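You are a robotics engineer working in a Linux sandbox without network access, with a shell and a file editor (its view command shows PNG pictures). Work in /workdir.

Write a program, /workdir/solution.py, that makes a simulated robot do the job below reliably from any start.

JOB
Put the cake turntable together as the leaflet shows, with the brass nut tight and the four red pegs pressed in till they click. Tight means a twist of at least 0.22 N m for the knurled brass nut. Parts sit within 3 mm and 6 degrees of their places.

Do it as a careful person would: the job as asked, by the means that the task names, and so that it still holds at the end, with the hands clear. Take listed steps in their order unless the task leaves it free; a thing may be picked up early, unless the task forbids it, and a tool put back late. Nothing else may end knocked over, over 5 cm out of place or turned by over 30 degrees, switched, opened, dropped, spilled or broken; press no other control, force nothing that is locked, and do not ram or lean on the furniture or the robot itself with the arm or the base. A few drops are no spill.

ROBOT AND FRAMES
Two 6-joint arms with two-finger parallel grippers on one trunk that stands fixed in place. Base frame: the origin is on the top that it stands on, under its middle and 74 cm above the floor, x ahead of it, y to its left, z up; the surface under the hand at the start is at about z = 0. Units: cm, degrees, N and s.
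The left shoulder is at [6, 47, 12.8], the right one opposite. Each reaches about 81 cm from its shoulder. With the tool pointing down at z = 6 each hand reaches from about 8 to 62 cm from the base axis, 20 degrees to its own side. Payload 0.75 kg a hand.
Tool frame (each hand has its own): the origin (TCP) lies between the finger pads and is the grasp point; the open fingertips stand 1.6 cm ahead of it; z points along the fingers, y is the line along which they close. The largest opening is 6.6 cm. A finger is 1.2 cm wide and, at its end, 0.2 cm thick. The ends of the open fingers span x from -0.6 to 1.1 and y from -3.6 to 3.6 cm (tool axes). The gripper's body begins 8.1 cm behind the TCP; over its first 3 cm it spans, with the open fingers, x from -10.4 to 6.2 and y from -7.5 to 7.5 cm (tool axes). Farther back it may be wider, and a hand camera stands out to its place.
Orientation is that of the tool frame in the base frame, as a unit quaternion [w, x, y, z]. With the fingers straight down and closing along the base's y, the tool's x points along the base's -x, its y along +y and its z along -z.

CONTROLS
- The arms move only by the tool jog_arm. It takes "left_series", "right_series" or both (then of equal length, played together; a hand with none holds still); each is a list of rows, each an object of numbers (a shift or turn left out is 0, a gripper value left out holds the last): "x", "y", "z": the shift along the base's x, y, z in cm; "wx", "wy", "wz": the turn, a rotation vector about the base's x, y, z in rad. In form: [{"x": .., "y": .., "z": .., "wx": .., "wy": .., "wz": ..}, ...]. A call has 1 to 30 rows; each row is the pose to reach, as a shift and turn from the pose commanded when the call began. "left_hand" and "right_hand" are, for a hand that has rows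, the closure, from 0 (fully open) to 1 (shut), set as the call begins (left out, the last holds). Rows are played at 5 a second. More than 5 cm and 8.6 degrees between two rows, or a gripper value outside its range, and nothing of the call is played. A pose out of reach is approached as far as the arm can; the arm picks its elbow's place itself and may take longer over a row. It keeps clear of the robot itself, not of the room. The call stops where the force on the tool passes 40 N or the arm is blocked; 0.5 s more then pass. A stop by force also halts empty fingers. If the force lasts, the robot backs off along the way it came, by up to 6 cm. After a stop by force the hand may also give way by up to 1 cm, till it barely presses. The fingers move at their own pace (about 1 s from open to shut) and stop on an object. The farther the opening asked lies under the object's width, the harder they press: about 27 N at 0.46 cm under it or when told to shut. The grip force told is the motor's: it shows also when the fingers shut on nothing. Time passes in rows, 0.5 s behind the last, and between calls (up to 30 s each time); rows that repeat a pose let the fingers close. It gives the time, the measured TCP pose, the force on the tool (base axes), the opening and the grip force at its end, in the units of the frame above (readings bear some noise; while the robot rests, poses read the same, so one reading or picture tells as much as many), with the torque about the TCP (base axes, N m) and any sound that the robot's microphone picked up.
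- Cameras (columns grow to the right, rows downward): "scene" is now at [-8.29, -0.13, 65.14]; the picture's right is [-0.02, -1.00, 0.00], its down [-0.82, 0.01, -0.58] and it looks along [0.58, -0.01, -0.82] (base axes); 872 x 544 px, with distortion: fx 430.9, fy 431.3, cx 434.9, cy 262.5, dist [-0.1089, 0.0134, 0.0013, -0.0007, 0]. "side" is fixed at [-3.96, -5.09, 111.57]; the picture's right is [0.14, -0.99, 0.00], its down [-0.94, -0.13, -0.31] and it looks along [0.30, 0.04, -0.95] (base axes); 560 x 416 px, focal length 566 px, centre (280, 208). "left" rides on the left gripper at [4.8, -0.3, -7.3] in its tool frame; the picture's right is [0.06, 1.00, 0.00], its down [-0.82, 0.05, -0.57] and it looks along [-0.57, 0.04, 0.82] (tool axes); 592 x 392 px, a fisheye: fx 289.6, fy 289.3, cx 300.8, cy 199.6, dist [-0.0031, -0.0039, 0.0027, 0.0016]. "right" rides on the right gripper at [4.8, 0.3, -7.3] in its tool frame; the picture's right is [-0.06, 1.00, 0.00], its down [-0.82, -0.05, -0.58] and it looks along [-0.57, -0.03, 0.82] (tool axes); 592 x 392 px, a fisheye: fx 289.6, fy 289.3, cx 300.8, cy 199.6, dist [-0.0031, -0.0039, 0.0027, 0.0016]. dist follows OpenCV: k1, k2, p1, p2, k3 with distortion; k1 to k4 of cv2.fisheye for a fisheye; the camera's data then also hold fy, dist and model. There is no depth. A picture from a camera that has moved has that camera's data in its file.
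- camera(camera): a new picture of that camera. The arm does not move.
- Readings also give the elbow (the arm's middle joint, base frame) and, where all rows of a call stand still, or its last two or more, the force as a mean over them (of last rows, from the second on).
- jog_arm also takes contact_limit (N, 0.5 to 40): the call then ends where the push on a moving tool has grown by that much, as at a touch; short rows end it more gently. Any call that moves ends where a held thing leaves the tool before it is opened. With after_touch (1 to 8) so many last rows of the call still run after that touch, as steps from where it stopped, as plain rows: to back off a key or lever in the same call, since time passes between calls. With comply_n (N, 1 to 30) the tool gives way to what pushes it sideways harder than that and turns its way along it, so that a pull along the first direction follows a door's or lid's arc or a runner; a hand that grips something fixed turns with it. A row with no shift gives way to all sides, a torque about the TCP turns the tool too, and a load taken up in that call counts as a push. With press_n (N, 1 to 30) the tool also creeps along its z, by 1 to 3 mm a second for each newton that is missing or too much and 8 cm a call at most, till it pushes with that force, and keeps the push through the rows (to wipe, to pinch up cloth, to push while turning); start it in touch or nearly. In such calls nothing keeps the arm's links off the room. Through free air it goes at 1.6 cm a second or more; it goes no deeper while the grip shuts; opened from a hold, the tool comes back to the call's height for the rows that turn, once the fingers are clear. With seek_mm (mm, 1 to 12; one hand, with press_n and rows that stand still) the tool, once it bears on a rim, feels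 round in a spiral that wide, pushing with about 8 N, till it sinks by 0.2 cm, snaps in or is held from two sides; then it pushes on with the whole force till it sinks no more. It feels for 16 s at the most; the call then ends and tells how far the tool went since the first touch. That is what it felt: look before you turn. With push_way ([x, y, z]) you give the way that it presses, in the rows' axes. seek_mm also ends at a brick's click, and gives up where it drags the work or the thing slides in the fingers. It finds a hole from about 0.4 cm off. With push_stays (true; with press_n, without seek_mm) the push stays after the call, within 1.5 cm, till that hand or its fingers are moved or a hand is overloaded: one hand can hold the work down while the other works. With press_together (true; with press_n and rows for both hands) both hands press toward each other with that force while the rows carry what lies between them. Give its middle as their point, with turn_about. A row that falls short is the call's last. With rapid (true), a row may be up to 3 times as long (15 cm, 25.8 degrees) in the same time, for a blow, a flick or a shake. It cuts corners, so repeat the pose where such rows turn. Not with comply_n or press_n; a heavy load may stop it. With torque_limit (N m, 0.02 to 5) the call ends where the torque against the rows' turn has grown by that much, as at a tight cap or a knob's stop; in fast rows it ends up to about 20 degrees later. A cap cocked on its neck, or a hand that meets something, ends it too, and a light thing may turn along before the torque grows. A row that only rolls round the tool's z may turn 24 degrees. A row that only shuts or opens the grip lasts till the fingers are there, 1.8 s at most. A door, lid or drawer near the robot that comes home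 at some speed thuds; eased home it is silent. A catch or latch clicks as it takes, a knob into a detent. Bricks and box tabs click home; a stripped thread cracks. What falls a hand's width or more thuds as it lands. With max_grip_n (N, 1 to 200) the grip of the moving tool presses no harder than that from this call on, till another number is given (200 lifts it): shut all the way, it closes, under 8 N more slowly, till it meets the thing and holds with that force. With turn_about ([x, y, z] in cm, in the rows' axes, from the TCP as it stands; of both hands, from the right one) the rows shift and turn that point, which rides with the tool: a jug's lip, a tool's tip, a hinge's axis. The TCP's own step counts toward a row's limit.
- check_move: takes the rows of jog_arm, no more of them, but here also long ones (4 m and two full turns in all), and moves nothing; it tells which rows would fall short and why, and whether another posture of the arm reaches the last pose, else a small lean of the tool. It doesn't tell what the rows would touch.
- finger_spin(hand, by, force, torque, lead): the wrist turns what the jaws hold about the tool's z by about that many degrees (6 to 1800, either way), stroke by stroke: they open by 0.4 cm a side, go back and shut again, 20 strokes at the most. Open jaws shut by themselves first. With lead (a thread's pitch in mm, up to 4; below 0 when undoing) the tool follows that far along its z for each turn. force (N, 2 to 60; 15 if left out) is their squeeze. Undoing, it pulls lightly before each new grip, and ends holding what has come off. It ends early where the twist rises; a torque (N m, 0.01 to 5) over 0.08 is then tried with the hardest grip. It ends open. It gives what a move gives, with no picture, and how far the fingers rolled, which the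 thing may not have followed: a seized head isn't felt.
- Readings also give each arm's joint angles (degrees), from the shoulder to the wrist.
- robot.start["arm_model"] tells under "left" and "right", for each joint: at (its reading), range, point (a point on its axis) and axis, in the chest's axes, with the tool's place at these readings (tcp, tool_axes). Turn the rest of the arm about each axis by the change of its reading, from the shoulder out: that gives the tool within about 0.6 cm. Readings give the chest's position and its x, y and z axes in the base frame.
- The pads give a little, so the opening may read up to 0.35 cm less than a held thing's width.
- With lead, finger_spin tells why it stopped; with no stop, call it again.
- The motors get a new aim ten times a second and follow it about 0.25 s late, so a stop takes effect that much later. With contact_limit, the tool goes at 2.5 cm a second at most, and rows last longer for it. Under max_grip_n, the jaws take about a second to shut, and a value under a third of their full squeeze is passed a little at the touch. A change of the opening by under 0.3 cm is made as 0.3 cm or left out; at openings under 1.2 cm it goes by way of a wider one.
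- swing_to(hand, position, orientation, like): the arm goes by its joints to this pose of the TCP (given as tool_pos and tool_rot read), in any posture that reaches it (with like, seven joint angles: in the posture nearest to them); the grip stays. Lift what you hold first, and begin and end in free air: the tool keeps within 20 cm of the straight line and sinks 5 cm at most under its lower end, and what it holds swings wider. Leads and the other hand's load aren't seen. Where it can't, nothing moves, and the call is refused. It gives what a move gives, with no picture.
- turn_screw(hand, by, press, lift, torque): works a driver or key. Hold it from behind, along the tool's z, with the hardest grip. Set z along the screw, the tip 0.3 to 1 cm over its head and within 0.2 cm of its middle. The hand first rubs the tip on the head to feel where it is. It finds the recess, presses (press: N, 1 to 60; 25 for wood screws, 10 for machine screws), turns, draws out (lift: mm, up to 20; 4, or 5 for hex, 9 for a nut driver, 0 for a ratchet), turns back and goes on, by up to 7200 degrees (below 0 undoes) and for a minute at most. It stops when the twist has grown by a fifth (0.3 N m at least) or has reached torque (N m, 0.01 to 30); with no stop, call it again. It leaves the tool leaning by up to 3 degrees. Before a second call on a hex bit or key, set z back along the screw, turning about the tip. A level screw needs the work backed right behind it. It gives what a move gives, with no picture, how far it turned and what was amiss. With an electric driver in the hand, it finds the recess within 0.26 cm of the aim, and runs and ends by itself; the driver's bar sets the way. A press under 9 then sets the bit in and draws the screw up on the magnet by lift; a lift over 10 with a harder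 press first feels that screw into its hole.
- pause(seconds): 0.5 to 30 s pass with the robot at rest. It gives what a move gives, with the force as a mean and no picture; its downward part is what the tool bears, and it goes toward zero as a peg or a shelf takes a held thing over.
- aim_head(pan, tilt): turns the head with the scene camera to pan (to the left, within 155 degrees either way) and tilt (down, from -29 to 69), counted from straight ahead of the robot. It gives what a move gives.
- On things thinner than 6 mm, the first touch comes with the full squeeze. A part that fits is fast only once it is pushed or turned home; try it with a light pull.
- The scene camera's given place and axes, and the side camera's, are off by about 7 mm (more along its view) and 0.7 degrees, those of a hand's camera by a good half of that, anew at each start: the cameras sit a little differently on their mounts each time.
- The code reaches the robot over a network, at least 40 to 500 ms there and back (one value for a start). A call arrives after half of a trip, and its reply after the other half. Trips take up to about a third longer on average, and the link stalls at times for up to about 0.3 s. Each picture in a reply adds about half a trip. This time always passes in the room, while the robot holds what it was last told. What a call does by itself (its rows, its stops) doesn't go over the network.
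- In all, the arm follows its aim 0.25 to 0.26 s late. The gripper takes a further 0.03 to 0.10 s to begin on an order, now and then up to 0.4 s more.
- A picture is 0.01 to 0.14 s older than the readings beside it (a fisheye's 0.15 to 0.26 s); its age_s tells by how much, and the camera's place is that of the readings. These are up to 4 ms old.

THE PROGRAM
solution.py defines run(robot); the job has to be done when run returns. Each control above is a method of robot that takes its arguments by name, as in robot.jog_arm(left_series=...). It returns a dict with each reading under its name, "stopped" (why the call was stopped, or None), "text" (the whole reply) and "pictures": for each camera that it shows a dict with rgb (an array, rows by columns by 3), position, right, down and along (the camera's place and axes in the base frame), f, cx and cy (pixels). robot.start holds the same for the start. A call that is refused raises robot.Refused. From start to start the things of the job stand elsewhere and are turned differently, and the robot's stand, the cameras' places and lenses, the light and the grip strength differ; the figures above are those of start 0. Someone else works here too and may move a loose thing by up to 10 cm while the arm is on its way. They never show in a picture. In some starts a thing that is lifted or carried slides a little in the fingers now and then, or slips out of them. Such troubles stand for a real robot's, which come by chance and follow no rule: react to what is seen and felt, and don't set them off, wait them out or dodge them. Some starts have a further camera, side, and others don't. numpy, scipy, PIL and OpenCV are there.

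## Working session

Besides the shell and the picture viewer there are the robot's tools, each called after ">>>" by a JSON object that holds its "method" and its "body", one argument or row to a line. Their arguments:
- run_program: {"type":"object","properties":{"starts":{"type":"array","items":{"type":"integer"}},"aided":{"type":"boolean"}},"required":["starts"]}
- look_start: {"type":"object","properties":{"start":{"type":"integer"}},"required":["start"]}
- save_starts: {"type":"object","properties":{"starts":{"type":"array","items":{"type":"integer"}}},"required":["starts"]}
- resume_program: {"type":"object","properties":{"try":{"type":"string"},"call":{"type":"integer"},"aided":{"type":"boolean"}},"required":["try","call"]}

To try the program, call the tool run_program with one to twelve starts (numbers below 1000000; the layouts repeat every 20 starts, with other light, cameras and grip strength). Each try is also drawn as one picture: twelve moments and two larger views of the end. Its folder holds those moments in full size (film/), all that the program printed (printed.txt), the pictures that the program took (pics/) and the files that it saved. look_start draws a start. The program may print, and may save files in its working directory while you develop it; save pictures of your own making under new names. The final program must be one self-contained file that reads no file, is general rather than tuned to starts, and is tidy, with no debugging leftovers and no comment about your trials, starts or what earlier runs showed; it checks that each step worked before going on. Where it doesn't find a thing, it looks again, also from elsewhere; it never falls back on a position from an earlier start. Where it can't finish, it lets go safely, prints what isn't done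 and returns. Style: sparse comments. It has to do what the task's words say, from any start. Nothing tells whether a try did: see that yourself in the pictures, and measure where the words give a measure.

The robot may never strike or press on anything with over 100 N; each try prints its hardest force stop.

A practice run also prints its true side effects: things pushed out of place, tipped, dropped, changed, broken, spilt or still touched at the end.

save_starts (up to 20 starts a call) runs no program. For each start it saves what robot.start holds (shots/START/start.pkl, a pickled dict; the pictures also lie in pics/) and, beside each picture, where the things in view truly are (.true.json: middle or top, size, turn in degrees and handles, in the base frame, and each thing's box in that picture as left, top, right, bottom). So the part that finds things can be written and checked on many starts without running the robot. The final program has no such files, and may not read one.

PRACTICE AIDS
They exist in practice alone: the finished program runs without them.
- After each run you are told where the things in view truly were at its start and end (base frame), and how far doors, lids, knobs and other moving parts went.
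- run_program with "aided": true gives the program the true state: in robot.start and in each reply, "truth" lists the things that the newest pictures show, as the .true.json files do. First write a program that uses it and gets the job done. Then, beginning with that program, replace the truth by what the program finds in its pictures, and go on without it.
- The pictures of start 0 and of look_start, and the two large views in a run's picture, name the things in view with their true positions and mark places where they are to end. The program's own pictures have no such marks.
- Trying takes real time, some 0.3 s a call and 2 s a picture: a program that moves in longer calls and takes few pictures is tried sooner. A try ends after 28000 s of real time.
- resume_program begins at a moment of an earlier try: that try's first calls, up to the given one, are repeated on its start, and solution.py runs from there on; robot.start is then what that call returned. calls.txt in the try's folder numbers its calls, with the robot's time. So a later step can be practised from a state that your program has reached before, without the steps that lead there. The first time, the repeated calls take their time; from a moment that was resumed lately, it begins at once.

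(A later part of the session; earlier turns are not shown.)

```bash
cd /workdir && sed -n 420,870p src/f_job.py
```

```text
        def grasp(rack):
            return leaning((rack @ rack_slot(slot))[:3, 3], square_to(rack, heading), lean) @ frame((0, 0, -.6 - abs(lean) / 130))

        view = self.approach(arm, 'rack', grasp, (7, 2.5, 0), 3.0)
        seat = arm.seen['rack'] @ rack_slot(slot)
        self.take(arm, ROLLER_PART, frame(carry(inverse(view.hand), seat[:3, 3]) * [1, 0, 1], turn(Z, 90)))

    def seat_roller(self, arm, k, heading, lean):
        def home(base, held):
            return leaning((base @ pocket(k))[:3, 3], square_to(base @ pocket(k), heading), lean) @ frame(-held[:3, 3])

        goal, held = self.aim(arm, 'base', home, 2.5)
        above = arm.sink(goal, held[:3, 3])
        if above > .6:
            above = arm.sink(goal, held[:3, 3])
        say('down', above, carry(goal, held[:3, 3]) - carry(arm.pose, held[:3, 3]), arm.force)  #dev
        if above > 1:
            self.withdraw(arm, 2)
        self.in_base.add(k)
        try:
            self.deliver(arm, 'base', lambda view, base: self.sits(view, sunk_roller, base @ pocket(k)))
        except Failed:
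            self.in_base.discard(k)
            raise
        self.in_rack.discard(min(self.in_rack))
        say(truth('roller', (arm.seen['base'] @ pocket(k))[:3, 3]))  #dev

    def fit_roller(self):
        """The left arm fills the pockets that the right one would have to stretch for, as long as it reaches the rack."""
        left, right = self.arms

        def slack(k):
            seat = self.where(right, 'base') @ pocket(k)
            return right.chain.slack(leaning(seat[:3, 3] + 3.6 * Z, square_to(seat, right.heading(seat[:3, 3])), 25))

        order = sorted(set(range(8)) - self.in_base, key=slack)
        at_hand = self.roller_grasp(left, self.where(left, 'rack') @ rack_slot(min(self.in_rack)))
        arm = left if left.part or not right.part and at_hand and slack(order[0]) < 2.2 else right
        for k in order:
            way = self.roller_grasp(arm, self.where(arm, 'base') @ pocket(k))
            if way:
                self.park(arm.partner)
                if not arm.part:
                    self.pick_roller(arm)
                return self.seat_roller(arm, k, *way)
        raise Failed('the pockets are out of reach')

    def shared(self, arm, name):
        """A thing's pose for this arm, with the turn that the other hand has seen."""
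        return frame(self.where(arm, name)[:3, 3], arm.partner.seen[name][:3, :3])

    def watched(self, arm, name, shape, holds, span):
        """How a disc sits in a hand, as the other hand's camera sees it above a thing."""
        watcher = arm.partner
        view, hand = watcher.look(), watcher.seen[name] @ inverse(self.shared(arm, name)) @ arm.pose
        view.hide(hand, *hand_hulls(arm.opening))
        fit = best_of(view.search(shape, hand @ held, span, (2, 2, 2, 5, 5, 5)) for held in holds)
        if not fit.good(.6):
            fit = best_of([fit, view.hunt(shape, hand @ holds[0], (3, 3, 2), (-10, 0, 10))])
        snap(view, 'watched', (shape, fit.pose))  #dev
        say('watched', off(fit.pose, watcher.seen[name]), fit.seen, fit.share, arm.opening, truth('platter' if name == 'cover' else 'cover'))  #dev
        if not fit.good(.45):
            raise Failed(f'the part over the {name} is not to be seen')
        return inverse(hand) @ fit.pose

    def line_up(self, arm, name, holds, home, hover):
        """Brings a held disc over its place on a thing; gives the hand's final pose."""
        for step in range(9):
            self.check_hold(arm)
            arm.held = held = self.watched(arm, name, arm.part.shape, holds, (.5, .5, .5) if step else (2, 2, 1.2))
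            if arm.part is COVER_PART:
                self.check_slide(arm, held, 1, 8)
            holds, goal = [held], home(self.shared(arm, name), held)
            miss = difference(shifted(goal, hover * Z) @ held, arm.pose @ held)
            if length(miss[:2]) < .08 + .015 * step and abs(miss[2]) < .4 and np.degrees(length(miss[3:])) < 2 + .25 * step:
                return goal
            if miss[2] < -2:
                arm.move(shifted(goal, (hover + .8) * Z), step=1)
            else:
                arm.settle(shifted(goal, hover * Z), (.05, .3, 1.5), held[:3, 3], 2)
        raise Failed(f'the {arm.part.name} could not be lined up')

    def fit_cover(self):
        arm, watcher = self.right, self.left
        base = self.where(arm, 'base')
        heading = arm.heading(base[:3, 3])
        if not arm.part:
            self.park(watcher)
            cover = self.where(arm, 'cover')
            lean, natural = self.lean(arm, base[:3, 3] + 5 * Z, heading, 10), arm.heading(cover[:3, 3])
            first = natural + wrap(heading + yaw_of(cover) - yaw_of(base) - natural, 45)
            view = self.approach(arm, 'cover', lambda pose: tipped(pose) @ leaning((.15 + lean / 115) * Z, first, lean) @ frame(-.15 * X),
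                                 (6, 2.5, 0), FULL_OPENING)
            held = inverse(view.hand) @ arm.seen['cover']
            held[1, 3] = 0
            self.take(arm, COVER_PART, held)
        self.watch(watcher, 'base')
        yaw = 45 * round((yaw_of(leaning(Z, heading, 0) @ arm.held) - yaw_of(base)) / 45)

        def home(base, held):
            return base @ upright(COVER_PLATE * Z, yaw) @ inverse(held)

        arm.travel(shifted(home(self.where(arm, 'base'), arm.held), (POST + 1.8) * Z), self.clear, step=2.5)
        goal = self.line_up(arm, 'base', [arm.held], home, POST + .6)
        self.insert(arm, goal, arm.held[:3, 3], POST)
        cover = arm.pose @ self.watched(arm, 'base', COVER_PART.shape, [arm.held], (.5, .5, 1))
        if cover[2, 3] > BASE_TOP + COVER_PLATE + .7:
            self.withdraw(arm, POST + .5)
        arm.relax()
        arm.grip(FULL_OPENING)
        view = watcher.look()
        view.hide(watcher.seen['base'] @ inverse(self.shared(arm, 'base')) @ arm.pose, *hand_hulls(arm.opening))
        seat = frame((*cover[:2, 3] + (watcher.seen['base'] - self.shared(arm, 'base'))[:2, 3], watcher.seen['base'][2, 3] + COVER_PLATE),
                     watcher.seen['base'][:3, :3])
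        if not self.sits(view, covered_shape, seat, .6):
            arm.grip(0)
            self.withdraw(arm, POST + .5)
        self.release(arm, FULL_OPENING, arm.within_reach(shifted(arm.pose, 5 * Z)))
        self.mounted(watcher, 'cover', seat)
        say(truth('cover'), truth('base'))  #dev

    def free_heading(self, arm, name, grasp, opening):
        """The heading nearest to the arm's own at which the hand has room around a thing."""
        pose = self.where(arm, name or 'stand')
        things = {other: circles for other, circles in self.obstacles(arm).items() if other != name}
        natural = arm.heading(pose[:3, 3])
        return natural + max(range(-105, 106, 15), key=lambda skew: min(self.room(things, grasp(pose, natural + skew), opening), 1.5)
                             - abs(skew) / 200 - 9 * (not arm.reaches(shifted(grasp(pose, natural + skew), 3 * Z))))

    def lean(self, arm, place, heading, least):
        lean = arm.lean_for(place, heading, least)
        if lean is None:
            raise Failed('the turntable is out of reach')
        return lean

    def standing(self, place, heading, lean, held):
        """The hand's pose in which a held part stands upright at a place."""
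        rotation = leaning(place, heading, lean)[:3, :3]
        return frame(place, spin(np.cross(rotation @ held[:3, 2], Z)) @ rotation) @ frame(-held[:3, 3])

    def nut_grasp(self, nut, heading, depth=NUT - .2):
        """Holds the nut on the axis that the hand rolls about."""
        return tipped(nut) @ leaning(-depth * Z, heading, 0) @ frame(.26 * X)

    def start_nut(self):
        """Sets the nut on the post, and keeps hold of it."""
        arm = self.left
        self.park(self.right)
        if not arm.part:
            first = self.free_heading(arm, 'nut', self.nut_grasp, 5.8)
            view = self.approach(arm, 'nut', lambda nut: self.nut_grasp(nut, first), (9, 3, 0), 5.8, (.1, .15, 1))
            if gap(arm.seen['nut'], self.where(arm, 'cover')) < .4 and tilt_of(arm.seen['nut']) < 8:
                return arm.seen['nut']
            held = inverse(view.hand) @ arm.seen['nut']
            held[1, 3] = 0
            self.take(arm, NUT_PART, held)
        heading = arm.heading(self.where(arm, 'cover')[:3, 3])
        goal, held = self.aim(arm, 'cover', lambda cover, held: self.standing(carry(cover, (HUB + NUT) * Z), heading, 0, held),
                              POST - COVER_PLATE - HUB + .6, .05)
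        above = arm.sink(shifted(goal, -.1 * Z), held[:3, 3], .25)
        cover, held = self.sight(arm, 'cover')
        say('nut sunk', above, (arm.pose @ held - cover)[:3, 3], truth('nut'), truth('base'))  #dev
        if gap(arm.pose @ held, cover) > .3:
            self.withdraw(arm, 1.5)
        arm.part = None
        return arm.pose @ held

    def nut_on_post(self, arm):
        """Looks for the nut on the post; tells how far it is above its seat."""
        for again in (False, True):
            if again:
                arm.move(shifted(arm.pose, 2 * Z), step=1)
            view = arm.look()
            fit = arm.inspect(view, nut_face, inverse(view.hand) @ upright(self.nut[:3, 3]), (.6, .6, .6, .5, .5, .1), (1, 1, .6))
            snap(view, 'nuttop', (nut_face, view.hand @ fit.pose))  #dev
            view.hide(view.hand @ fit.pose, cylinder(HUB_RADIUS + .1, -POST - .5, .2))
            cover, nut = self.spot(arm, 'cover', view), view.hand @ fit.pose
            say('nut', cover is not None and (nut - cover)[:3, 3], fit.seen, fit.share, truth('nut'), truth('base'))  #dev
            if cover is not None and fit.good(.5) and gap(nut, cover) < .5:
                ray = (nut - view.pose)[:3, 3]
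                top = nut[2, 3] + ray[2] * ((cover - nut)[:2, 3] @ ray[:2]) / (ray[:2] @ ray[:2])
                self.nut = upright((*cover[:2, 3], top))
                say('high', top - cover[2, 3] - HUB - NUT)  #dev
                return top - cover[2, 3] - HUB - NUT
        self.askew.add('nut')
        self.relocate(arm, 'nut', self.nut)
        self.nut = None
        raise Failed('the nut is not on the post')

    def fit_nut(self):
        """Turns the nut stroke by stroke till it is down and has proved tight in two grips."""
        arm = self.left
        if self.nut is None:
            self.nut = self.start_nut()
        else:
            arm.grip(FULL_OPENING)
            heading = arm.heading(self.nut[:3, 3])
            self.approach(arm, 'cover', lambda cover: self.nut_grasp(shifted(cover, (HUB + NUT + .8) * Z), heading), (5, 1), FULL_OPENING)
        high, proofs, slips = 1.0, 0, 0
        for _ in range(14):
            start = np.degrees(arm.joints[5])
            stopped = arm.holds(NUT_PART) and not arm.roll(160, 10 if high > .3 else 3, torque_limit=.15)
            tight = stopped and arm.tighten(max(TIGHT, TIGHT + .07 - .025 * slips)) and arm.holds(NUT_PART)
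            turned, slips = np.degrees(arm.joints[5]) - start, slips + (stopped and not tight)
            say('stroke', turned, arm.opening, arm.twist, arm.force)  #dev
            arm.grip(FULL_OPENING)
            if not tight or np.degrees(arm.joints[5]) > 100:
                arm.roll(-160, 20)
            high = self.nut_on_post(arm)
            proofs = proofs * (turned < 25) + (tight and high < .4)
            if proofs == 2:
                self.release(arm, FULL_OPENING)
                self.done.append('nut')
                return self.relocate(arm, 'cover', arm.seen['cover'])
            arm.settle(self.nut_grasp(self.nut, yaw_of(arm.pose) + 180, min(.9, high + NUT - .32)), (.08, .12, 1.2), tries=4)
            arm.grip(0)
            arm.sink(shifted(arm.pose, -.4 * Z), np.zeros(3))
        raise Failed('the nut did not come tight')

    def pick_upright(self, arm, part, slot, lean, depth):
        """Takes the spindle or a peg from the stand, with the fingertips a depth below its top."""
        opening = part.width + 1.5

        def grasp(stand, heading):
            return leaning(carry(stand @ stand_slot(slot), -depth * Z), heading, lean) @ frame(-.1 * X)

        self.in_stand.discard(slot)
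        heading = self.free_heading(arm, None, grasp, opening)
        self.in_stand.add(slot)
        view = self.approach(arm, 'stand', lambda stand: grasp(stand, heading), (7, 2.5, 0), opening)
        seat = upright((arm.seen['stand'] @ stand_slot(slot))[:3, 3])
        held = inverse(view.hand) @ seat
        held[1, 3] = 0
        self.take(arm, part, held)

    def spindle_stands(self, view, cover):
        """A seated spindle hides the post's teal bore and does not show across the nut's face."""
        bore = view.colours(carry(cover, (POST - COVER_PLATE) * Z + .3 * radials(12))) @ CUES[TEAL]
        view.hide(cover @ frame((SPINDLE_TOP - COVER_PLATE) * Z), cylinder(SPINDLE_RADIUS + .15, POST - SPINDLE_TOP, .15))
        face = view.colours(carry(cover, (HUB + NUT + .1) * Z + 1.9 * radials(60))) @ CUES[BRASS]
        say('bore', np.sort(bore)[-3], np.sort(face / np.minimum(np.roll(face, 7), np.roll(face, -7)))[:3], len(face))  #dev
        return np.sum(bore > .25) < 3 and np.sum(face < .4 * np.minimum(np.roll(face, 7), np.roll(face, -7))) < 2

    def fit_spindle(self):
        arm = self.left
        centre = self.where(arm, 'cover')[:3, 3]
        heading = arm.heading(centre)
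        lean = self.lean(arm, centre + 7 * Z, heading, 15)
        if not arm.part:
            self.pick_upright(arm, SPINDLE_PART, 0, lean, .9)
        depth, top = SPINDLE - SPINDLE_TOP + POST, (SPINDLE_TOP - COVER_PLATE) * Z

        goal, held = self.aim(arm, 'cover', lambda cover, held: self.standing(carry(cover, top), heading, lean, held),
                              depth + .4, .04, lambda eye: ring(POST_BORE, (POST - COVER_PLATE) * Z, 36, DARK), .8)
        if self.insert(arm, goal, carry(held, -SPINDLE * Z), depth) > .75:
            self.withdraw(arm, depth)
        self.deliver(arm, 'cover', self.spindle_stands)
        self.in_stand.discard(0)
        self.done.append('spindle')
        say(truth('spindle'), truth('base'))  #dev

    def rim_grasp(self, platter, heading, pitch):
        """The hand with one finger above and one below the platter's rim."""
        return tipped(platter) @ leaning(turn(Z, heading) @ (-8, 0, -.15), heading, 90 - pitch) @ upright((0, 0, 0), 90)

    def pick_platter(self, arm):
        platter, cover = self.where(arm, 'platter'), self.where(arm, 'cover')
        swing = wrap(yaw_of(cover) - yaw_of(platter), 45)
        things = self.obstacles(arm)
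        del things['platter']

        def merit(heading):
            pick = self.rim_grasp(platter, heading, 30)
            place = self.rim_grasp(frame((*cover[:2, 3], PLATTER_TOP)), heading + swing, 0)
            rooms = self.room(things, pick, 4), self.room({'': things['stand'] + things['rack']}, place, 3)
            return min(*rooms, 2.5) - abs(heading + 85) / 100 - 9 * (not (arm.reaches(pick) and arm.reaches(place)))

        heading = max(range(-125, -44, 10), key=merit)
        say('heading', heading, merit(heading), swing)  #dev
        self.approach(arm, 'platter', lambda pose: self.rim_grasp(pose, heading, 30) @ frame(-4 * Z), (8, 3, 0), 4, (.2, .15, 1.5))
        platter = arm.seen['platter']
        grasp = self.rim_grasp(platter, heading, 30)
        arm.move(grasp, step=1)
        arm.settle(grasp, (.15, .2, 2), tries=3)
        level = inverse(self.rim_grasp(frame(), heading, 0)) @ upright(turn(Z, heading) @ (.45, 0, .3), yaw_of(platter))
        self.take(arm, PLATTER_PART, frame(rotation=turn(X, 8)) @ level,
                  *[self.rim_grasp(frame((*platter[:2, 3], max(z, platter[2, 3] + up))), heading, pitch)
                    for z, up, pitch in ((12, 4, 0), (18, 7, -6))])

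    def fit_platter(self):
        arm, watcher = self.arms
        if not arm.part:
            self.park(arm)
            self.watch(watcher, 'cover')
            self.pick_platter(arm)
        cover = self.where(arm, 'cover')
        yaw = 45 * round((yaw_of(arm.pose @ arm.held) - yaw_of(cover)) / 45)

        def home(cover, held):
            seat = cover @ upright((PLATTER_TOP - self.heights['cover']) * Z, yaw)
            hand = seat @ inverse(held)
            excess = max(np.degrees(np.arcsin(hand[2, 2])) - 6, 0)
            return frame(seat[:3, 3], turn(unit(np.cross(Z, hand[:3, 2])), excess) @ seat[:3, :3]) @ inverse(held)

        arm.travel(shifted(home(cover, arm.held), 7 * Z), self.clear, step=1.6)
        goal = self.line_up(arm, 'cover', [frame(rotation=turn(X, droop)) @ arm.held for droop in (0, -5, 5)], home, 1.5)
        point, lying = arm.held[:3, 3], arm.held
        for wobble in np.vstack([np.zeros(3), .2 * radials(5), .36 * radials(7)]):
            if wobble.any():
                arm.settle(shifted(goal, wobble + 1.4 * Z), (.07, .3, 2), point, 3)
            for _ in range(2):
                arm.sink(shifted(goal, wobble - .15 * Z), point, .25)
                lying = self.watched(arm, 'cover', platter_shape, [lying], (.5, .5, .8))
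                if (arm.pose @ lying)[2, 3] < PLATTER_TOP + .3:
                    return self.leave_platter(arm, arm.pose @ lying)
        self.withdraw(arm, 3)

    def leave_platter(self, arm, platter):
        self.release(arm, 2.6, arm.pose @ frame(-5 * Z))
        self.askew.add('platter')
        self.relocate(arm, 'platter', platter)
        self.clear = CLEAR + 2.5
        self.park(arm)
        platter = arm.pose @ self.watched(arm, 'cover', platter_shape, [inverse(arm.pose) @ platter], (.5, .5, .8))
        if platter[2, 3] > PLATTER_TOP + .4 or tilt_of(platter) > 3 or gap(platter, self.where(arm, 'cover')) > .6:
            raise Failed('the platter is not seated')
        self.mounted(arm, 'platter', platter)

    def press_peg(self, arm, point, slant):
        """Presses till the click. The push slants inward, because the arm yields outward and would tip the peg."""
        way = turn(Z, arm.heading(arm.pose[:3, 3])) @ turn(Y, slant) @ -Z
        touch = carry(arm.pose, point)[2]
        for force in (12, 16, 20, 23):
            arm.press(force, 5, way)
            say('press', force, touch - carry(arm.pose, point)[2], arm.force)  #dev
            on_rim = arm.part and force > 12 and touch - carry(arm.pose, point)[2] < .15
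            if arm.heard('snap') or on_rim:
                break
        arm.unload(way)

    def draw_peg(self, arm, k, point):
        """Lifts a peg that has not clicked; one that takes the platter along is set down again."""
        pose = arm.pose
        arm.move(shifted(pose, 1.2 * Z), step=.6)
        arm.settle(shifted(pose, 1.2 * Z), (.3, .2, 3), tries=2)
        view = arm.look()
        view.hide(view.hand @ arm.held, *PEG_PART.hulls)
        fit = view.search(lambda eye: platter_face(eye, self.in_platter), self.where(arm, 'platter'), (.6, .6, 1), (1, 1, 1, 4, 4, 1))
        hole = carry(fit.pose, peg_hole(k)[:3, 3])
        say('drawn', carry(arm.pose, point) - hole, (arm.pose - pose)[:3, 3], show(fit.pose), fit.share, truth('platter'), truth('peg', hole, 2))  #dev
        if fit.good(.6) and carry(arm.pose, point)[2] > hole[2] + .1 and not arm.heard('snap'):
            raise Failed('the peg did not go in')
        arm.sink(pose, point)

    def push_peg(self, arm, k, heading, lean):
        """Presses on a peg that sticks in its hole with the edge of the shut fingertips."""
        self.approach(arm, 'platter', lambda platter: leaning(carry(platter @ peg_hole(k), (PEG_HEAD + .8) * Z), heading, lean) @ frame(-.4 * X),
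                      (2, 0), FULL_OPENING, (.15, .25, 2))
        arm.grip(0)
        arm.sink(shifted(arm.pose, -.8 * Z), np.zeros(3), .25)
        self.press_peg(arm, np.zeros(3), 22)
        arm.move(arm.within_reach(shifted(arm.pose, 3.5 * Z)), step=1.5)
        arm.grip(FULL_OPENING)

    def fit_peg(self):
        arm, k, slot = self.left, len(self.in_platter), max(self.in_stand)
        self.park(self.right)
        hole = (self.where(arm, 'platter') @ peg_hole(k))[:3, 3]
        heading = arm.heading(hole)
        lean = self.lean(arm, hole + 4 * Z, heading, 20)
        if not arm.part:
            self.pick_upright(arm, PEG_PART, slot, lean, .95)
        aside = turn(Z, heading) @ PEG_TRIES[self.misses]

        def home(platter, held):
            return self.standing(carry(platter @ peg_hole(k), PEG_HEAD * Z) + aside, heading, lean, held)

        goal, arm.held = self.aim(arm, 'platter', home, PEG - PEG_HEAD + .3, .04, lambda eye: ring(.4, peg_hole(k)[:3, 3], 28, DARK), .8)
        point = carry(arm.held, -PEG * Z)
        arm.sounds.clear()
        arm.sink(shifted(goal, .1 * Z), point, .25)
        say('sunk', carry(goal, point) - carry(arm.pose, point), arm.force)  #dev
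        self.press_peg(arm, point, 12)
        if not arm.heard('snap'):
            self.draw_peg(arm, k, point)
        self.in_stand.discard(slot)
        self.in_platter.add(k)
        self.release(arm, 3.3)
        for _ in range(3):
            if not arm.heard('snap'):
                self.push_peg(arm, k, heading, lean)
        seen = self.seated(arm, 'platter', lambda view, platter: self.sits(view, peg_shape, platter @ peg_hole(k) @ frame(PEG_HEAD * Z)))
        if not (seen and arm.heard('snap')):
            self.doubts.append(f'peg {k + 1} was not ' + ('heard to click' if seen else 'seen in its hole'))
        say(truth('peg', hole, 2), truth('platter'), truth('base'))  #dev

    def persist(self, step, tries=6):
        """Repeats a step that has failed, from where things are then."""
        for self.misses in range(tries):
            checkpoint(self, step.__name__)  #dev
            try:
                return step()
            except (Failed, self.robot.Refused) as trouble:
                say('TROUBLE', trouble)  #dev
                if self.misses == tries - 1:
                    raise
            for arm in self.arms:
                if arm.part:
                    self.secure(arm)

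    def assemble(self):
        if not self.scene:
            self.persist(self.prepare, 2)
        while 'cover' not in self.done:
            if self.base_place is None or gap(self.where(self.right, 'base'), self.base_place) > 4:
                self.persist(self.place_base, 3)
            self.persist(self.fit_roller if self.in_rack else self.fit_cover)
        for name, step in (('nut', self.fit_nut), ('spindle', self.fit_spindle), ('platter', self.fit_platter)):
            if name not in self.done:
                self.persist(step)
        while self.in_stand:
            self.persist(self.fit_peg, len(PEG_TRIES))

    def clear_away(self, arm):
        if arm.part and arm.holds(arm.part):
            self.put_back(arm)
        elif arm.opening < FULL_OPENING - .5:
            arm.grip(min(arm.opening + 1.5, FULL_OPENING))
        self.park(arm)

    def left_undone(self):
        return ([f'{8 - len(self.in_base)} rollers'] * (len(self.in_base) < 8)
                + [f'the {name}' for name in ('cover', 'nut', 'spindle', 'platter') if name not in self.done]
                + [f'{4 - len(self.in_platter)} pegs'] * (len(self.in_platter) < 4) + self.doubts)

    def work(self):
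        for step in (self.assemble, lambda: self.clear_away(self.left), lambda: self.clear_away(self.right)):
            try:
                step()
            except Exception as trouble:
                note(_tb.format_exc())  #dev
                print('Gave up:', trouble)
        undone = self.left_undone()
        print('Not done: ' + ', '.join(undone) if undone else 'The turntable is assembled.')


def run(robot):
    Job(robot).work()
```

```bash
cd /workdir && cat src/e_arm.py; ls runs/040* | head -50
```

```text
# The fingertips' middle in the tool frame.
TIP = frame((.42, 0, 1.6))
# A joint that moves rests this far (degrees) behind its aim, and sags by SAG.
PLAY = np.radians([.17, .85, .55, .15, .3, .3])
SAG = np.radians([0, 0, .6, 0, -.1, 0])
FULL_OPENING = 6.6
# N m for each degree that the last joint lags behind its aim.
WRIST_SPRING = .175
# N for each cm that the aim lies below a hand that bears on something.
ARM_SPRING = 12
# The elbow may stand out this far to the right of the right shoulder, where the wall is.
ELBOW_ROOM = 9


class Chain:
    """Kinematics of one arm, from its shoulder to the fingertips' middle."""

    def __init__(self, start, side):
        model = start['arm_model'][side]
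        points = np.array(model['point']) + start['chest position']
        self.shoulder, elbow, wrist = points[1], points[3], points[5]
        self.upper, self.fore = length(elbow - self.shoulder), length(wrist - elbow)
        self.hand = length(np.array(model['tcp']) + start['chest position'] - wrist)
        self.to_wrist = inverse(TIP)[:3, 3] - self.hand * Z

    def wrist(self, pose):
        return carry(pose, self.to_wrist)

    def slack(self, pose):
        return self.upper + self.fore - length(self.wrist(pose) - self.shoulder)

    def cramped(self, pose):
        """Whether the folded arm would swing its elbow too far out to the right."""
        waist, lift = self.solve(pose, np.zeros(6))[:2]
        return self.shoulder[1] < 0 and (6.5 - self.upper * np.sin(lift)) * np.sin(waist) + 4 * np.cos(waist) > ELBOW_ROOM

    def forward(self, q):
        waist = spin(q[0] * Z)
        fore = waist @ spin((q[1] + q[2]) * Y)
        wrist = self.shoulder + self.upper * (waist @ spin(q[1] * Y))[:, 2] + self.fore * fore[:, 2]
        rotation = fore @ spin(q[3] * Z) @ spin(q[4] * Y) @ spin(q[5] * Z)
        return frame(wrist - rotation @ self.to_wrist, rotation)

    def solve(self, pose, near):
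        way = self.wrist(pose) - self.shoulder
        cosine = (way @ way - self.upper ** 2 - self.fore ** 2) / (2 * self.upper * self.fore)
        elbow = np.arccos(np.clip(cosine, -1, 1))
        waist = np.arctan2(way[1], way[0])
        lift = (np.arctan2(length(way[:2]), way[2])
                - np.arctan2(self.fore * np.sin(elbow), self.upper + self.fore * np.cos(elbow)))
        rest = (spin(waist * Z) @ spin((lift + elbow) * Y)).T @ pose[:3, :3]
        options = [np.array([waist, lift, elbow, np.arctan2(s * rest[1, 2], s * rest[0, 2]),
                             s * np.arccos(np.clip(rest[2, 2], -1, 1)), np.arctan2(s * rest[2, 1], -s * rest[2, 0])])
                   for s in SIDES]
        return min(options, key=lambda q: abs(q[3] - near[3]) + abs(q[4] - near[4]))

    def jacobian(self, q):
        pose = self.forward(q)
        return np.stack([difference(self.forward(q + 1e-5 * e), pose) / 1e-5 for e in np.eye(6)], 1)


class Arm:
    """One arm with its camera. Poses are those of the fingertips' middle, corrected by what it has seen."""

    def __init__(self, robot, side):
        self.robot, self.side = robot, side
        self.chain = Chain(robot.start, side)
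        self.joints, self.sounds = np.radians([0, 0, 0, 0, 90, 0]), []
        self.take(robot.start)
        self.lag = -SAG
        self.offsets, self.doubt = np.zeros(6), np.eye(6) * np.radians(1.5) ** 2
        view = View(robot.start['pictures'][side])
        self.rays = view.rays()
        self.mount = inverse(self.chain.forward(self.joints)) @ view.pose
        self.last_measured = self.joints
        self.seen, self.scene_shift = {}, None
        self.partner = self.part = self.held = self.picked = self.origin = None

    def take(self, reply):
        w, x, y, z = reply[self.side + '_tool_rot']
        tool = frame(reply[self.side + '_tool_pos'], Rotation.from_quat([x, y, z, w]).as_matrix())
        self.joints = self.chain.solve(tool @ TIP, self.joints)
        self.opening = reply[self.side + '_opening']
        self.force = np.array(reply[self.side + '_contact_force'])
        self.twist = reply[self.side + '_wrist_torque'][2]
        self.sounds.append(str(reply.get('heard')))
        return reply

    def creep(self, reply):
        """Follows an idle arm, whose joints go on creeping toward their aim."""
        aim = self.joints + self.lag
        self.take(reply)
        self.lag = aim - self.joints

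    @property
    def pose(self):
        return self.chain.forward(self.joints + self.offsets)

    def solve(self, pose, near=None):
        return self.chain.solve(pose, self.joints if near is None else near) - self.offsets

    def reaches(self, pose, slack=.8):
        q = self.chain.solve(pose, np.radians([0, 0, 0, 0, 90, 0])) - self.offsets
        elbow, _, bend, roll = np.degrees(q[2:])
        return self.chain.slack(pose) > slack and elbow < 153 and 20 < bend < 121 and abs(roll) < 166 and not self.chain.cramped(pose)

    def within_reach(self, pose, slack=.6):
        """The pose, leant about the fingertips as far as it takes to reach it."""
        axis = unit(np.cross(pose[:3, 3] - self.chain.shoulder, Z))
        for _ in range(90):
            outward = (self.chain.slack(pose) < slack) - int(self.chain.cramped(pose))
            if not outward:
                break
            pose = frame(pose[:3, 3], turn(axis, .5 * outward) @ pose[:3, :3])
        return pose

    def lean_for(self, place, heading, least, usual=25, slack=4):
        """The lean nearest to least that leaves the arm neither straight nor cramped; None if there is none."""
        leans = range(least, -36, -5) if self.chain.cramped(leaning(place, heading, least)) else range(least, 36, 5)
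        for scant, lean in itertools.product((1, .5), leans):
            if self.reaches(leaning(place, heading, lean), slack if lean < usual else scant):
                return lean
        return None

    def heading(self, place):
        way = place[:2] - self.chain.shoulder[:2]
        return float(np.degrees(np.arctan2(way[1], way[0])))

    def play(self, aims, opening=None, free=True, **options):
        """Plays rows of joint aims and keeps track of how far the joints lag behind them."""
        origin = self.chain.forward(self.joints + self.lag) @ inverse(TIP)
        changes = [difference(self.chain.forward(aim) @ inverse(TIP), origin) for aim in aims]
        options[self.side + '_series'] = [dict(zip(('x', 'y', 'z', 'wx', 'wy', 'wz'), map(float, c))) for c in changes]
        if opening is not None:
            options[self.side + '_hand'] = float(np.clip(1 - opening / FULL_OPENING, 0, 1))
        before = expected = self.joints
        for aim in aims:
            expected = np.clip(expected, aim + SAG - PLAY, aim + SAG + PLAY)
        reply = self.take(self.robot.jog_arm(**options))
        went = self.joints - before
        self.partner.creep(reply)
        if reply['stopped'] or 'press_n' in options:
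            self.lag = np.sign(went) * PLAY - SAG
        elif free:
            slipped = (abs(expected - before) < 1e-6) & (abs(went) > np.radians(.25))
            self.lag = np.where(slipped, np.sign(went) * PLAY - SAG, aims[-1] - expected)
        else:
            self.lag = aims[-1] - self.joints
        return reply

    def route(self, start, goal, near, step):
        """Joint rows along which the fingertips run straight and the hand rolls the way its joint allows."""
        roll = self.solve(goal, near)[5] - near[5]
        swing = rotvec(goal[:3, :3] @ spin(-roll * Z) @ start[:3, :3].T)
        way, angle = goal[:3, 3] - start[:3, 3], length(swing + roll * start[:3, 2])
        count = int(np.ceil(max(length(way) / step, np.degrees(angle) / min(6.5, 3 * step), 1)))
        shares = np.arange(1, count + 1) / count
        if count > 2:
            shares = np.r_[.35 / count, shares[:-1], 1 - .3 / count, 1]
        rows = []
        for share in shares:
            pose = frame(start[:3, 3] + share * way, spin(share * swing) @ start[:3, :3] @ spin(share * roll * Z))
            near = self.solve(self.within_reach(pose, .4), near)
            rows.append(near)
        return rows

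    def move(self, *goals, step=3.2, opening=None, free=True, **options):
        rows, start = [self.joints], self.pose
        for goal in goals:
            rows += self.route(start, goal, rows[-1], step)
            start = goal
        while len(rows) > 1:
            batch, rows = rows[:25], rows[24:]
            aims, lag, anchor = [], self.lag, batch[0]
            for row in batch[1:]:
                going = abs(row - anchor) > np.radians(.08)
                lag = np.where(going, np.sign(row - anchor) * PLAY - SAG, lag)
                anchor = np.where(going, row, anchor)
                aims.append(anchor + lag)
            aims = self.spaced(aims)
            for first in range(0, len(aims), 30):
                if self.play(aims[first:first + 30], opening, free, **options)['stopped']:
                    return False
        return True

    def travel(self, goal, clear, **options):
        """Goes to a pose by way of a height that is clear of everything."""
        ends = (self.pose, goal) if gap(self.pose, goal) > 2.5 else ()
        above = [self.within_reach(shifted(end, (clear - end[2, 3]) * Z)) for end in ends if end[2, 3] < clear - .3]
        if not self.move(*above, goal, **options):
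            raise Failed(f'the {self.side} arm was stopped on its way')

    def spaced(self, aims):
        """The aims with rows put in wherever a step would be too long for the robot."""
        rows = [self.joints + self.lag]
        for aim in aims:
            change = difference(self.chain.forward(aim), self.chain.forward(rows[-1]))
            count = int(np.ceil(max(length(change[:3]) / 4.5, np.degrees(length(change[3:])) / 8.2, 1)))
            rows += list(np.linspace(rows[-1], aim, count + 1)[1:])
        return rows[1:]

    def correct(self, goal, tolerance, point=(0, 0, 0), pace=1.0, **options):
        """One short move of a point that rides with the hand; joints that would have to unstick are spared."""
        across, up, degrees = tolerance
        scale = 1 / np.r_[across, across, up, np.radians([degrees] * 3)]
        miss = difference(goal @ frame(point), self.pose @ frame(point))
        jacobian = self.chain.jacobian(self.joints + self.offsets)
        jacobian[:3] += np.cross(jacobian[3:].T, self.pose[:3, :3] @ point).T
        jacobian *= scale[:, None]
        choices = []
        for used in itertools.product((False, True), repeat=6):
            used = np.array(used)
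            columns = jacobian * used
            change = np.linalg.solve(columns.T @ columns + np.eye(6) / np.radians(4) ** 2, columns.T @ (miss * scale))
            lag = np.where(used, np.sign(change) * PLAY - SAG, self.lag)
            risk = (np.radians(.03) * used + .15 * abs(lag - self.lag)) * length(jacobian.T)
            choices.append((np.sum((miss * scale - jacobian @ change) ** 2) + np.sum(risk ** 2), change, lag))
        _, change, lag = min(choices[1:], key=lambda choice: choice[0])
        count = min(int(length(miss[:3]) / pace) + 1, 20)
        shares = np.r_[np.arange(1, count + 1) / count, 1]
        return self.play(self.spaced([self.joints + lag + share * change for share in shares]), **options)

    def settle(self, goal, tolerance=(.06, .2, 1.5), point=(0, 0, 0), tries=6):
        """Corrects till the point is within tolerance: cm across, cm in height, degrees."""
        for attempt in range(tries + 1):
            miss = difference(goal @ frame(point), self.pose @ frame(point))
            if np.all(np.array([length(miss[:2]), abs(miss[2]), np.degrees(length(miss[3:]))]) < tolerance):
                return True
            if attempt == tries or self.correct(goal, tolerance, point)['stopped']:
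                return False

    def grip(self, opening, rows=2, **options):
        self.play([self.joints + self.lag] * rows, opening, free=False, **options)
        return self.opening

    def sink(self, goal, point, pace=.4):
        """Goes down to a goal without leaning on what is in the way; tells how far above it the hand stays."""
        self.correct(goal, (.05, .15, 2.5), point, pace, free=False)
        return float((carry(self.pose, point) - carry(goal, point))[2])

    def press(self, force, rows=2, way=-Z, **options):
        return self.play([self.joints + self.lag] * rows, press_n=force, push_way=way.tolist(), **options)

    def unload(self, way):
        """Takes back a hard push, which has left the aim far beyond the hand."""
        for _ in range(3):
            if self.force[2] > 7:
                back = self.solve(shifted(self.pose, -way * (self.force[2] - 4) / ARM_SPRING))
                self.play(self.spaced([back + self.lag]), free=False)
        self.lag = -SAG

    def roll(self, to, pace, **options):
        """Turns the last joint alone to an angle, by pace degrees a row."""
        aim = self.joints + self.lag
        change = np.radians(to) - aim[5]
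        count = int(np.ceil(abs(np.degrees(change)) / pace))
        aims = [aim + change * (k + 1) / count * np.eye(6)[5] for k in range(count)]
        for first in range(0, count, 30):
            if self.play(aims[first:first + 30], free=False, **options)['stopped']:
                return False
        return True

    def tighten(self, twist):
        """Winds the last joint up in small steps till it bears a twist; False if the thing keeps turning."""
        for _ in range(8):
            if self.twist > twist:
                break
            self.roll(np.degrees(self.joints + self.lag)[5] + np.clip((twist + .04 - self.twist) / WRIST_SPRING, .4, 5), 1.5)
            say('tighten', np.degrees(self.joints[5]), self.twist)  #dev
        self.lag[5] = np.radians(self.twist / WRIST_SPRING)
        return self.twist > twist

    def haul(self, shift):
        """Drags what the hand holds across the table, leading it by as much as it takes and easing its weight."""
        goal = self.pose[:3, 3] + shift
        for _ in range(int(length(shift)) + 8):
            miss = (goal - self.pose[:3, 3]) * [1, 1, 0]
            if miss @ unit(shift) < .3 or self.opening < .5:
                break
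            lift = .4 * Z * (self.force[2] > -5 and self.pose[2, 3] < goal[2] + .4)
            change = self.solve(shifted(self.pose, miss * min(1, 1.2 / length(miss)) + lift)) - self.joints
            if self.play([self.joints + self.lag + share * change for share in (.33, .67, 1)], free=False)['stopped']:
                break
            say('haul', goal - self.pose[:3, 3], self.force, self.opening)  #dev
        self.relax()

    def relax(self):
        """Takes the aim back to where the hand is, so that it stops pushing."""
        aim = self.joints + np.clip(self.lag + SAG, -.5 * PLAY, .5 * PLAY) - SAG
        self.play(self.spaced([aim]), free=False)

    def look(self):
        view = View(self.robot.camera(camera=self.side)['pictures'][self.side])
        view.joints = self.joints + self.offsets
        view.number = _SPY[0].pictures  #dev
        view.hand = self.chain.forward(view.joints)
        view.pose = view.hand @ self.mount
        view.blind[(self.rays[..., 2] < np.cos(np.radians(60))) | self.finger_mask()] = 1
        return view

    def finger_mask(self):
        eye, mask = self.mount[:3, 3], False
        for s in SIDES:
            near, far = (np.array([x, s * (self.opening / 2 - .1), .04]) for x in (.57, -.5))
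            inside = np.array([-.3, s * (self.opening / 2 + .6), -2.5]) - eye

            def within(point, way):
                normal = np.cross(point - eye, way)
                return self.rays @ (np.sign(normal @ inside) * normal @ self.mount[:3, :3]).astype(np.float32) > 0

            mask |= (within(near, far - near) & within(far, (-.367, s * .104, -1))
                     & (within(near, (.22, s * .457, -1)) | within(np.array([1.6, 0, -4]), Y)))
        return mask

    def calibrate(self):
        """Finds where the camera truly sits, from the open fingers' outline."""
        view = View(self.robot.camera(camera=self.side)['pictures'][self.side])
        view.pose = self.mount
        fingers = finger_shape(self.opening)
        fit = view.search(lambda eye: fingers, frame(), (1.3, 1.0, 1.6), (1, 1, 1, .3, .3, .5), tries=6)
        if fit.good(.7):
            self.mount = inverse(fit.pose) @ self.mount
        return fit.good(.7)

    def measure(self, view, shape, guess, span=0.0, yaws=(0,)):
        """Fits a thing that lies level at the guess's height, and corrects the joints' offsets by it."""
        guess = upright(guess[:3, 3], yaw_of(guess))
        jacobian = self.chain.jacobian(view.joints)
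        lever = guess[:3, 3] - view.hand[:3, 3]
        rows = np.vstack([jacobian[2] + np.cross(jacobian[3:].T, lever)[:, 2], jacobian[3:5]])
        drift = np.radians(.05) + .008 * length((view.joints - self.last_measured)[:5])
        doubt = self.doubt + np.eye(6) * drift ** 2
        before = rows @ doubt @ rows.T + np.diag([.15, np.radians(.4), np.radians(.4)]) ** 2
        up, roll, pitch = np.sqrt(np.diag(before))
        spread = (span + .5, span + .5, up, np.degrees(roll), np.degrees(pitch), 3 + span + np.ptp(yaws))
        fit = view.search(shape, guess, (span, span, min(1.5 * up, 2)), spread, yaws) if span else view.refine(shape, guess, spread)
        if fit.good():
            gain = doubt @ rows.T @ np.linalg.inv(before)
            change = -gain @ difference(fit.pose, guess)[2:5]
            known = np.linalg.inv(np.linalg.inv(before) + np.linalg.inv(fit.doubt[2:5, 2:5]) - np.diag(1 / np.diag(before)))
            self.doubt = doubt - gain @ (before - known) @ gain.T
            self.offsets, view.joints = self.offsets + change, view.joints + change
            self.last_measured = view.joints
            correction = self.chain.forward(view.joints) @ inverse(view.hand)
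            view.hand, view.pose, fit.pose = correction @ view.hand, correction @ view.pose, correction @ fit.pose
        return fit

    def inspect(self, view, shape, held, spread, span):
        """Fits a thing between the fingers, in the hand's frame."""
        close = copy.copy(view)
        close.pose = self.mount
        return close.search(shape, held, span, spread)

    def holds(self, part):
        return -.25 - .06 * part.width < self.opening + .1 - part.width < .3

    def heard(self, sound):
        return any(sound in heard for heard in self.sounds)
runs/040_start136:
calls.txt
film
film.png
fits.pkl
log.pkl
pics
printed.txt
s0000_prepare.pkl
s0006_place_base.pkl
s0008_fit_roller.pkl
s0030_fit_roller.pkl
s0050_fit_roller.pkl
s0071_fit_roller.pkl
s0091_fit_roller.pkl
s0110_fit_roller.pkl
s0138_fit_roller.pkl
s0155_fit_roller.pkl
s0181_fit_cover.pkl
s0205_fit_cover.pkl
s0228_fit_nut.pkl
s0300_fit_spindle.pkl
s0324_fit_platter.pkl
s0351_fit_peg.pkl
s0375_fit_peg.pkl
s0399_fit_peg.pkl
s0417_fit_peg.pkl
s0439_fit_peg.pkl
s0463_fit_peg.pkl
said.txt
solution.py
v0006_scene_base.jpg
v0006_scene_cover.jpg
v0006_scene_nut.jpg
v0006_scene_platter.jpg
v0006_scene_rack.jpg
v0006_scene_stand.jpg
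v0008_base.jpg
v0010_rack.jpg
v0012_rack.jpg
v0017_rack.jpg
v0021_base.jpg
v0021_held.jpg
v0023_base.jpg
v0023_held.jpg
v0030_base.jpg
v0030_sits.jpg
v0032_rack.jpg
v0034_rack.jpg
v0036_rack.jpg
```

```bash
cd /workdir && ls runs/040_start156 | grep -n "v03[0-9][0-9]\|s03" | head -40; tail -60 runs/040_start156/said.txt | cut -c1-200
```

```text
21:s0305_fit_platter.pkl
22:s0330_fit_platter.pkl
23:s0333_fit_platter.pkl
24:s0336_fit_platter.pkl
25:s0339_fit_platter.pkl
26:s0342_fit_platter.pkl
144:v0305_cover.jpg
145:v0308_cover.jpg
146:v0311_platter.jpg
147:v0313_platter.jpg
148:v0317_scene_platter.jpg
149:v0320_platter.jpg
150:v0322_platter.jpg
151:v0324_platter.jpg
152:v0329_watched.jpg
153:v0332_watched.jpg
154:v0335_watched.jpg
155:v0338_watched.jpg
156:v0341_watched.jpg
157:v0344_watched.jpg
[293 501s] detail [-0.03 -0.01] 27 0.93
[293 501s] to go [-0.31  0.18 -3.91]
[295 503s] held [-0.11  0.    0.   -0.06  1.84  0.02] 71 0.8 1.05
[295 503s] left cover [37.2   2.85  7.7 ] rv[ 0.1 -0.  -0.3] 188 0.74 [ 0.   0.3 -0.7 -0.6 -0.2 -2.5]
[295 503s] detail [0. 0.] 22 1.0
[295 503s] to go [-0.14 -0.15 -3.81]
[299 509s] settled [ 0.   -0.01 -2.89]
[300 511s] insert 2.43 1.81 [-0.03  0.08 -1.81] [  8.5 -13.2   2.2]
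[301 513s] inserted [-0.11  0.14 -0.62] [  7.1 -10.5   3.8]
[305 518s] left cover [37.34  2.82  7.69] rv[-0.   0.3 -0.7] 220 0.65 [ 0.   0.3 -0.7 -0.6 -0.3 -2.3]
[305 518s] bore 0.04 [0.99 0.99 0.99] 60
[305 518s] [([37.2, 3.1, 9.3], -87.0, 0)] [([37.1, 3.1, 5.7], -90.0, 0)]
[305 518s] ===== fit_platter
[308 527s] right cover [36.78  3.79  7.7 ] rv[-0.1  0.1  0.2] 320 0.88 [-0.  -0.3  0.   2.5 -0.9  0.4]
[308 527s] heading -85 2.5 -1.03
[311 536s] left platter [36.59 32.85  3.99] rv[-0.  -0.  -0.5] 145 0.94 [ 0.   0.4 -0.6 -0.4 -0.1 -3. ]
[312 539s] miss [-0.04  0.02 -0.02  0.06  0.14  0.51]
[313 539s] left platter [35.23 28.61  4.28] rv[-0.7  1.1  3.6] 161 0.4 [ 0.   0.4 -0.6 -0.4 -0.1 -3. ]
[317 552s] scene platter [34.21 28.27  4.05] rv[-0.1  0.2 -2.5] 194 1.0 set()
[320 561s] left platter [34.44 27.47  4.01] rv[-0.  -0.  -3.5] 148 0.93 [ 0.   0.3 -0.5 -0.4 -0.1 -3.1]
[321 564s] miss [ 0.11 -0.11 -0.01  0.16  0.62  0.07]
[322 564s] left platter [34.61 27.48  4.01] rv[-0.2 -0.  -3.2] 144 0.94 [ 0.   0.2 -0.5 -0.4 -0.3 -3.2]
[323 566s] miss [ 0.05  0.18  0.05  0.09 -0.17  0.1 ]
[324 566s] left platter [34.73 27.58  3.99] rv[-0.2 -0.1 -2.7] 143 0.88 [ 0.   0.  -0.3 -0.5 -0.5 -3.4]
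[327 576s] width platter 0.8 [-0.   -0.73  8.43] rv[-81.9  -5.5  -6.4]
[329 580s] watched [-1.87 -2.02  8.54  2.75  0.72 -0.78] 0 0.0 0.8 [([37.0, 2.7, 16.1], -91.0, 1)]
[329 580s] TROUBLE the part over the cover is not to be seen
[330 583s] ===== fit_platter
[332 584s] watched [-1.82 -1.74  9.9   1.71  0.4  -0.87] 0 0.0 0.88 [([37.1, 2.9, 17.3], -91.0, 0)]
[332 584s] TROUBLE the part over the cover is not to be seen
[333 587s] ===== fit_platter
[335 588s] watched [-1.67 -1.86  9.04  2.56 -0.11 -0.72] 0 0.0 0.88 [([37.2, 2.8, 16.3], -91.0, 1)]
[335 588s] TROUBLE the part over the cover is not to be seen
[336 591s] ===== fit_platter
[338 592s] watched [-1.85 -1.8   9.69  1.94  0.65 -0.96] 0 0.0 0.88 [([37.0, 2.9, 17.0], -91.0, 1)]
[338 592s] TROUBLE the part over the cover is not to be seen
[339 595s] ===== fit_platter
[341 596s] watched [-1.78 -1.91  9.32  2.23  0.1  -0.99] 0 0.0 0.88 [([37.1, 2.7, 16.6], -91.0, 1)]
[341 596s] TROUBLE the part over the cover is not to be seen
[342 599s] ===== fit_platter
[344 600s] watched [-1.99 -1.73  9.56  2.31  0.03 -0.91] 0 0.0 0.88 [([36.9, 3.0, 16.8], -91.0, 1)]
[344 600s] TROUBLE the part over the cover is not to be seen
Traceback (most recent call last):
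  File "solution.py", line 1877, in work
    step()
    ~~~~^^
  File "solution.py", line 1858, in assemble
    self.persist(step)
    ~~~~~~~~~~~~^^^^^^
  File "solution.py", line 1840, in persist
    return step()
  File "solution.py", line 1744, in fit_platter
    goal = self.line_up(arm, 'cover', [frame(rotation=turn(X, droop)) @ arm.held for droop in (0, -5, 5)], home, 1.5)
  File "solution.py", line 1508, in line_up
    arm.held = held = self.watched(arm, name, arm.part.shape, holds, (.5, .5, .5) if step else (2, 2, 1.2))
                      ~~~~~~~~~~~~^^^^^^^^^^^^^^^^^^^^^^^^^^^^^^^^^^^^^^^^^^^^^^^^^^^^^^^^^^^^^^^^^^^^^^^^^
  File "solution.py", line 1501, in watched
    raise Failed(f'the part over the {name} is not to be seen')
<run_path>.Failed: the part over the cover is not to be seen
```

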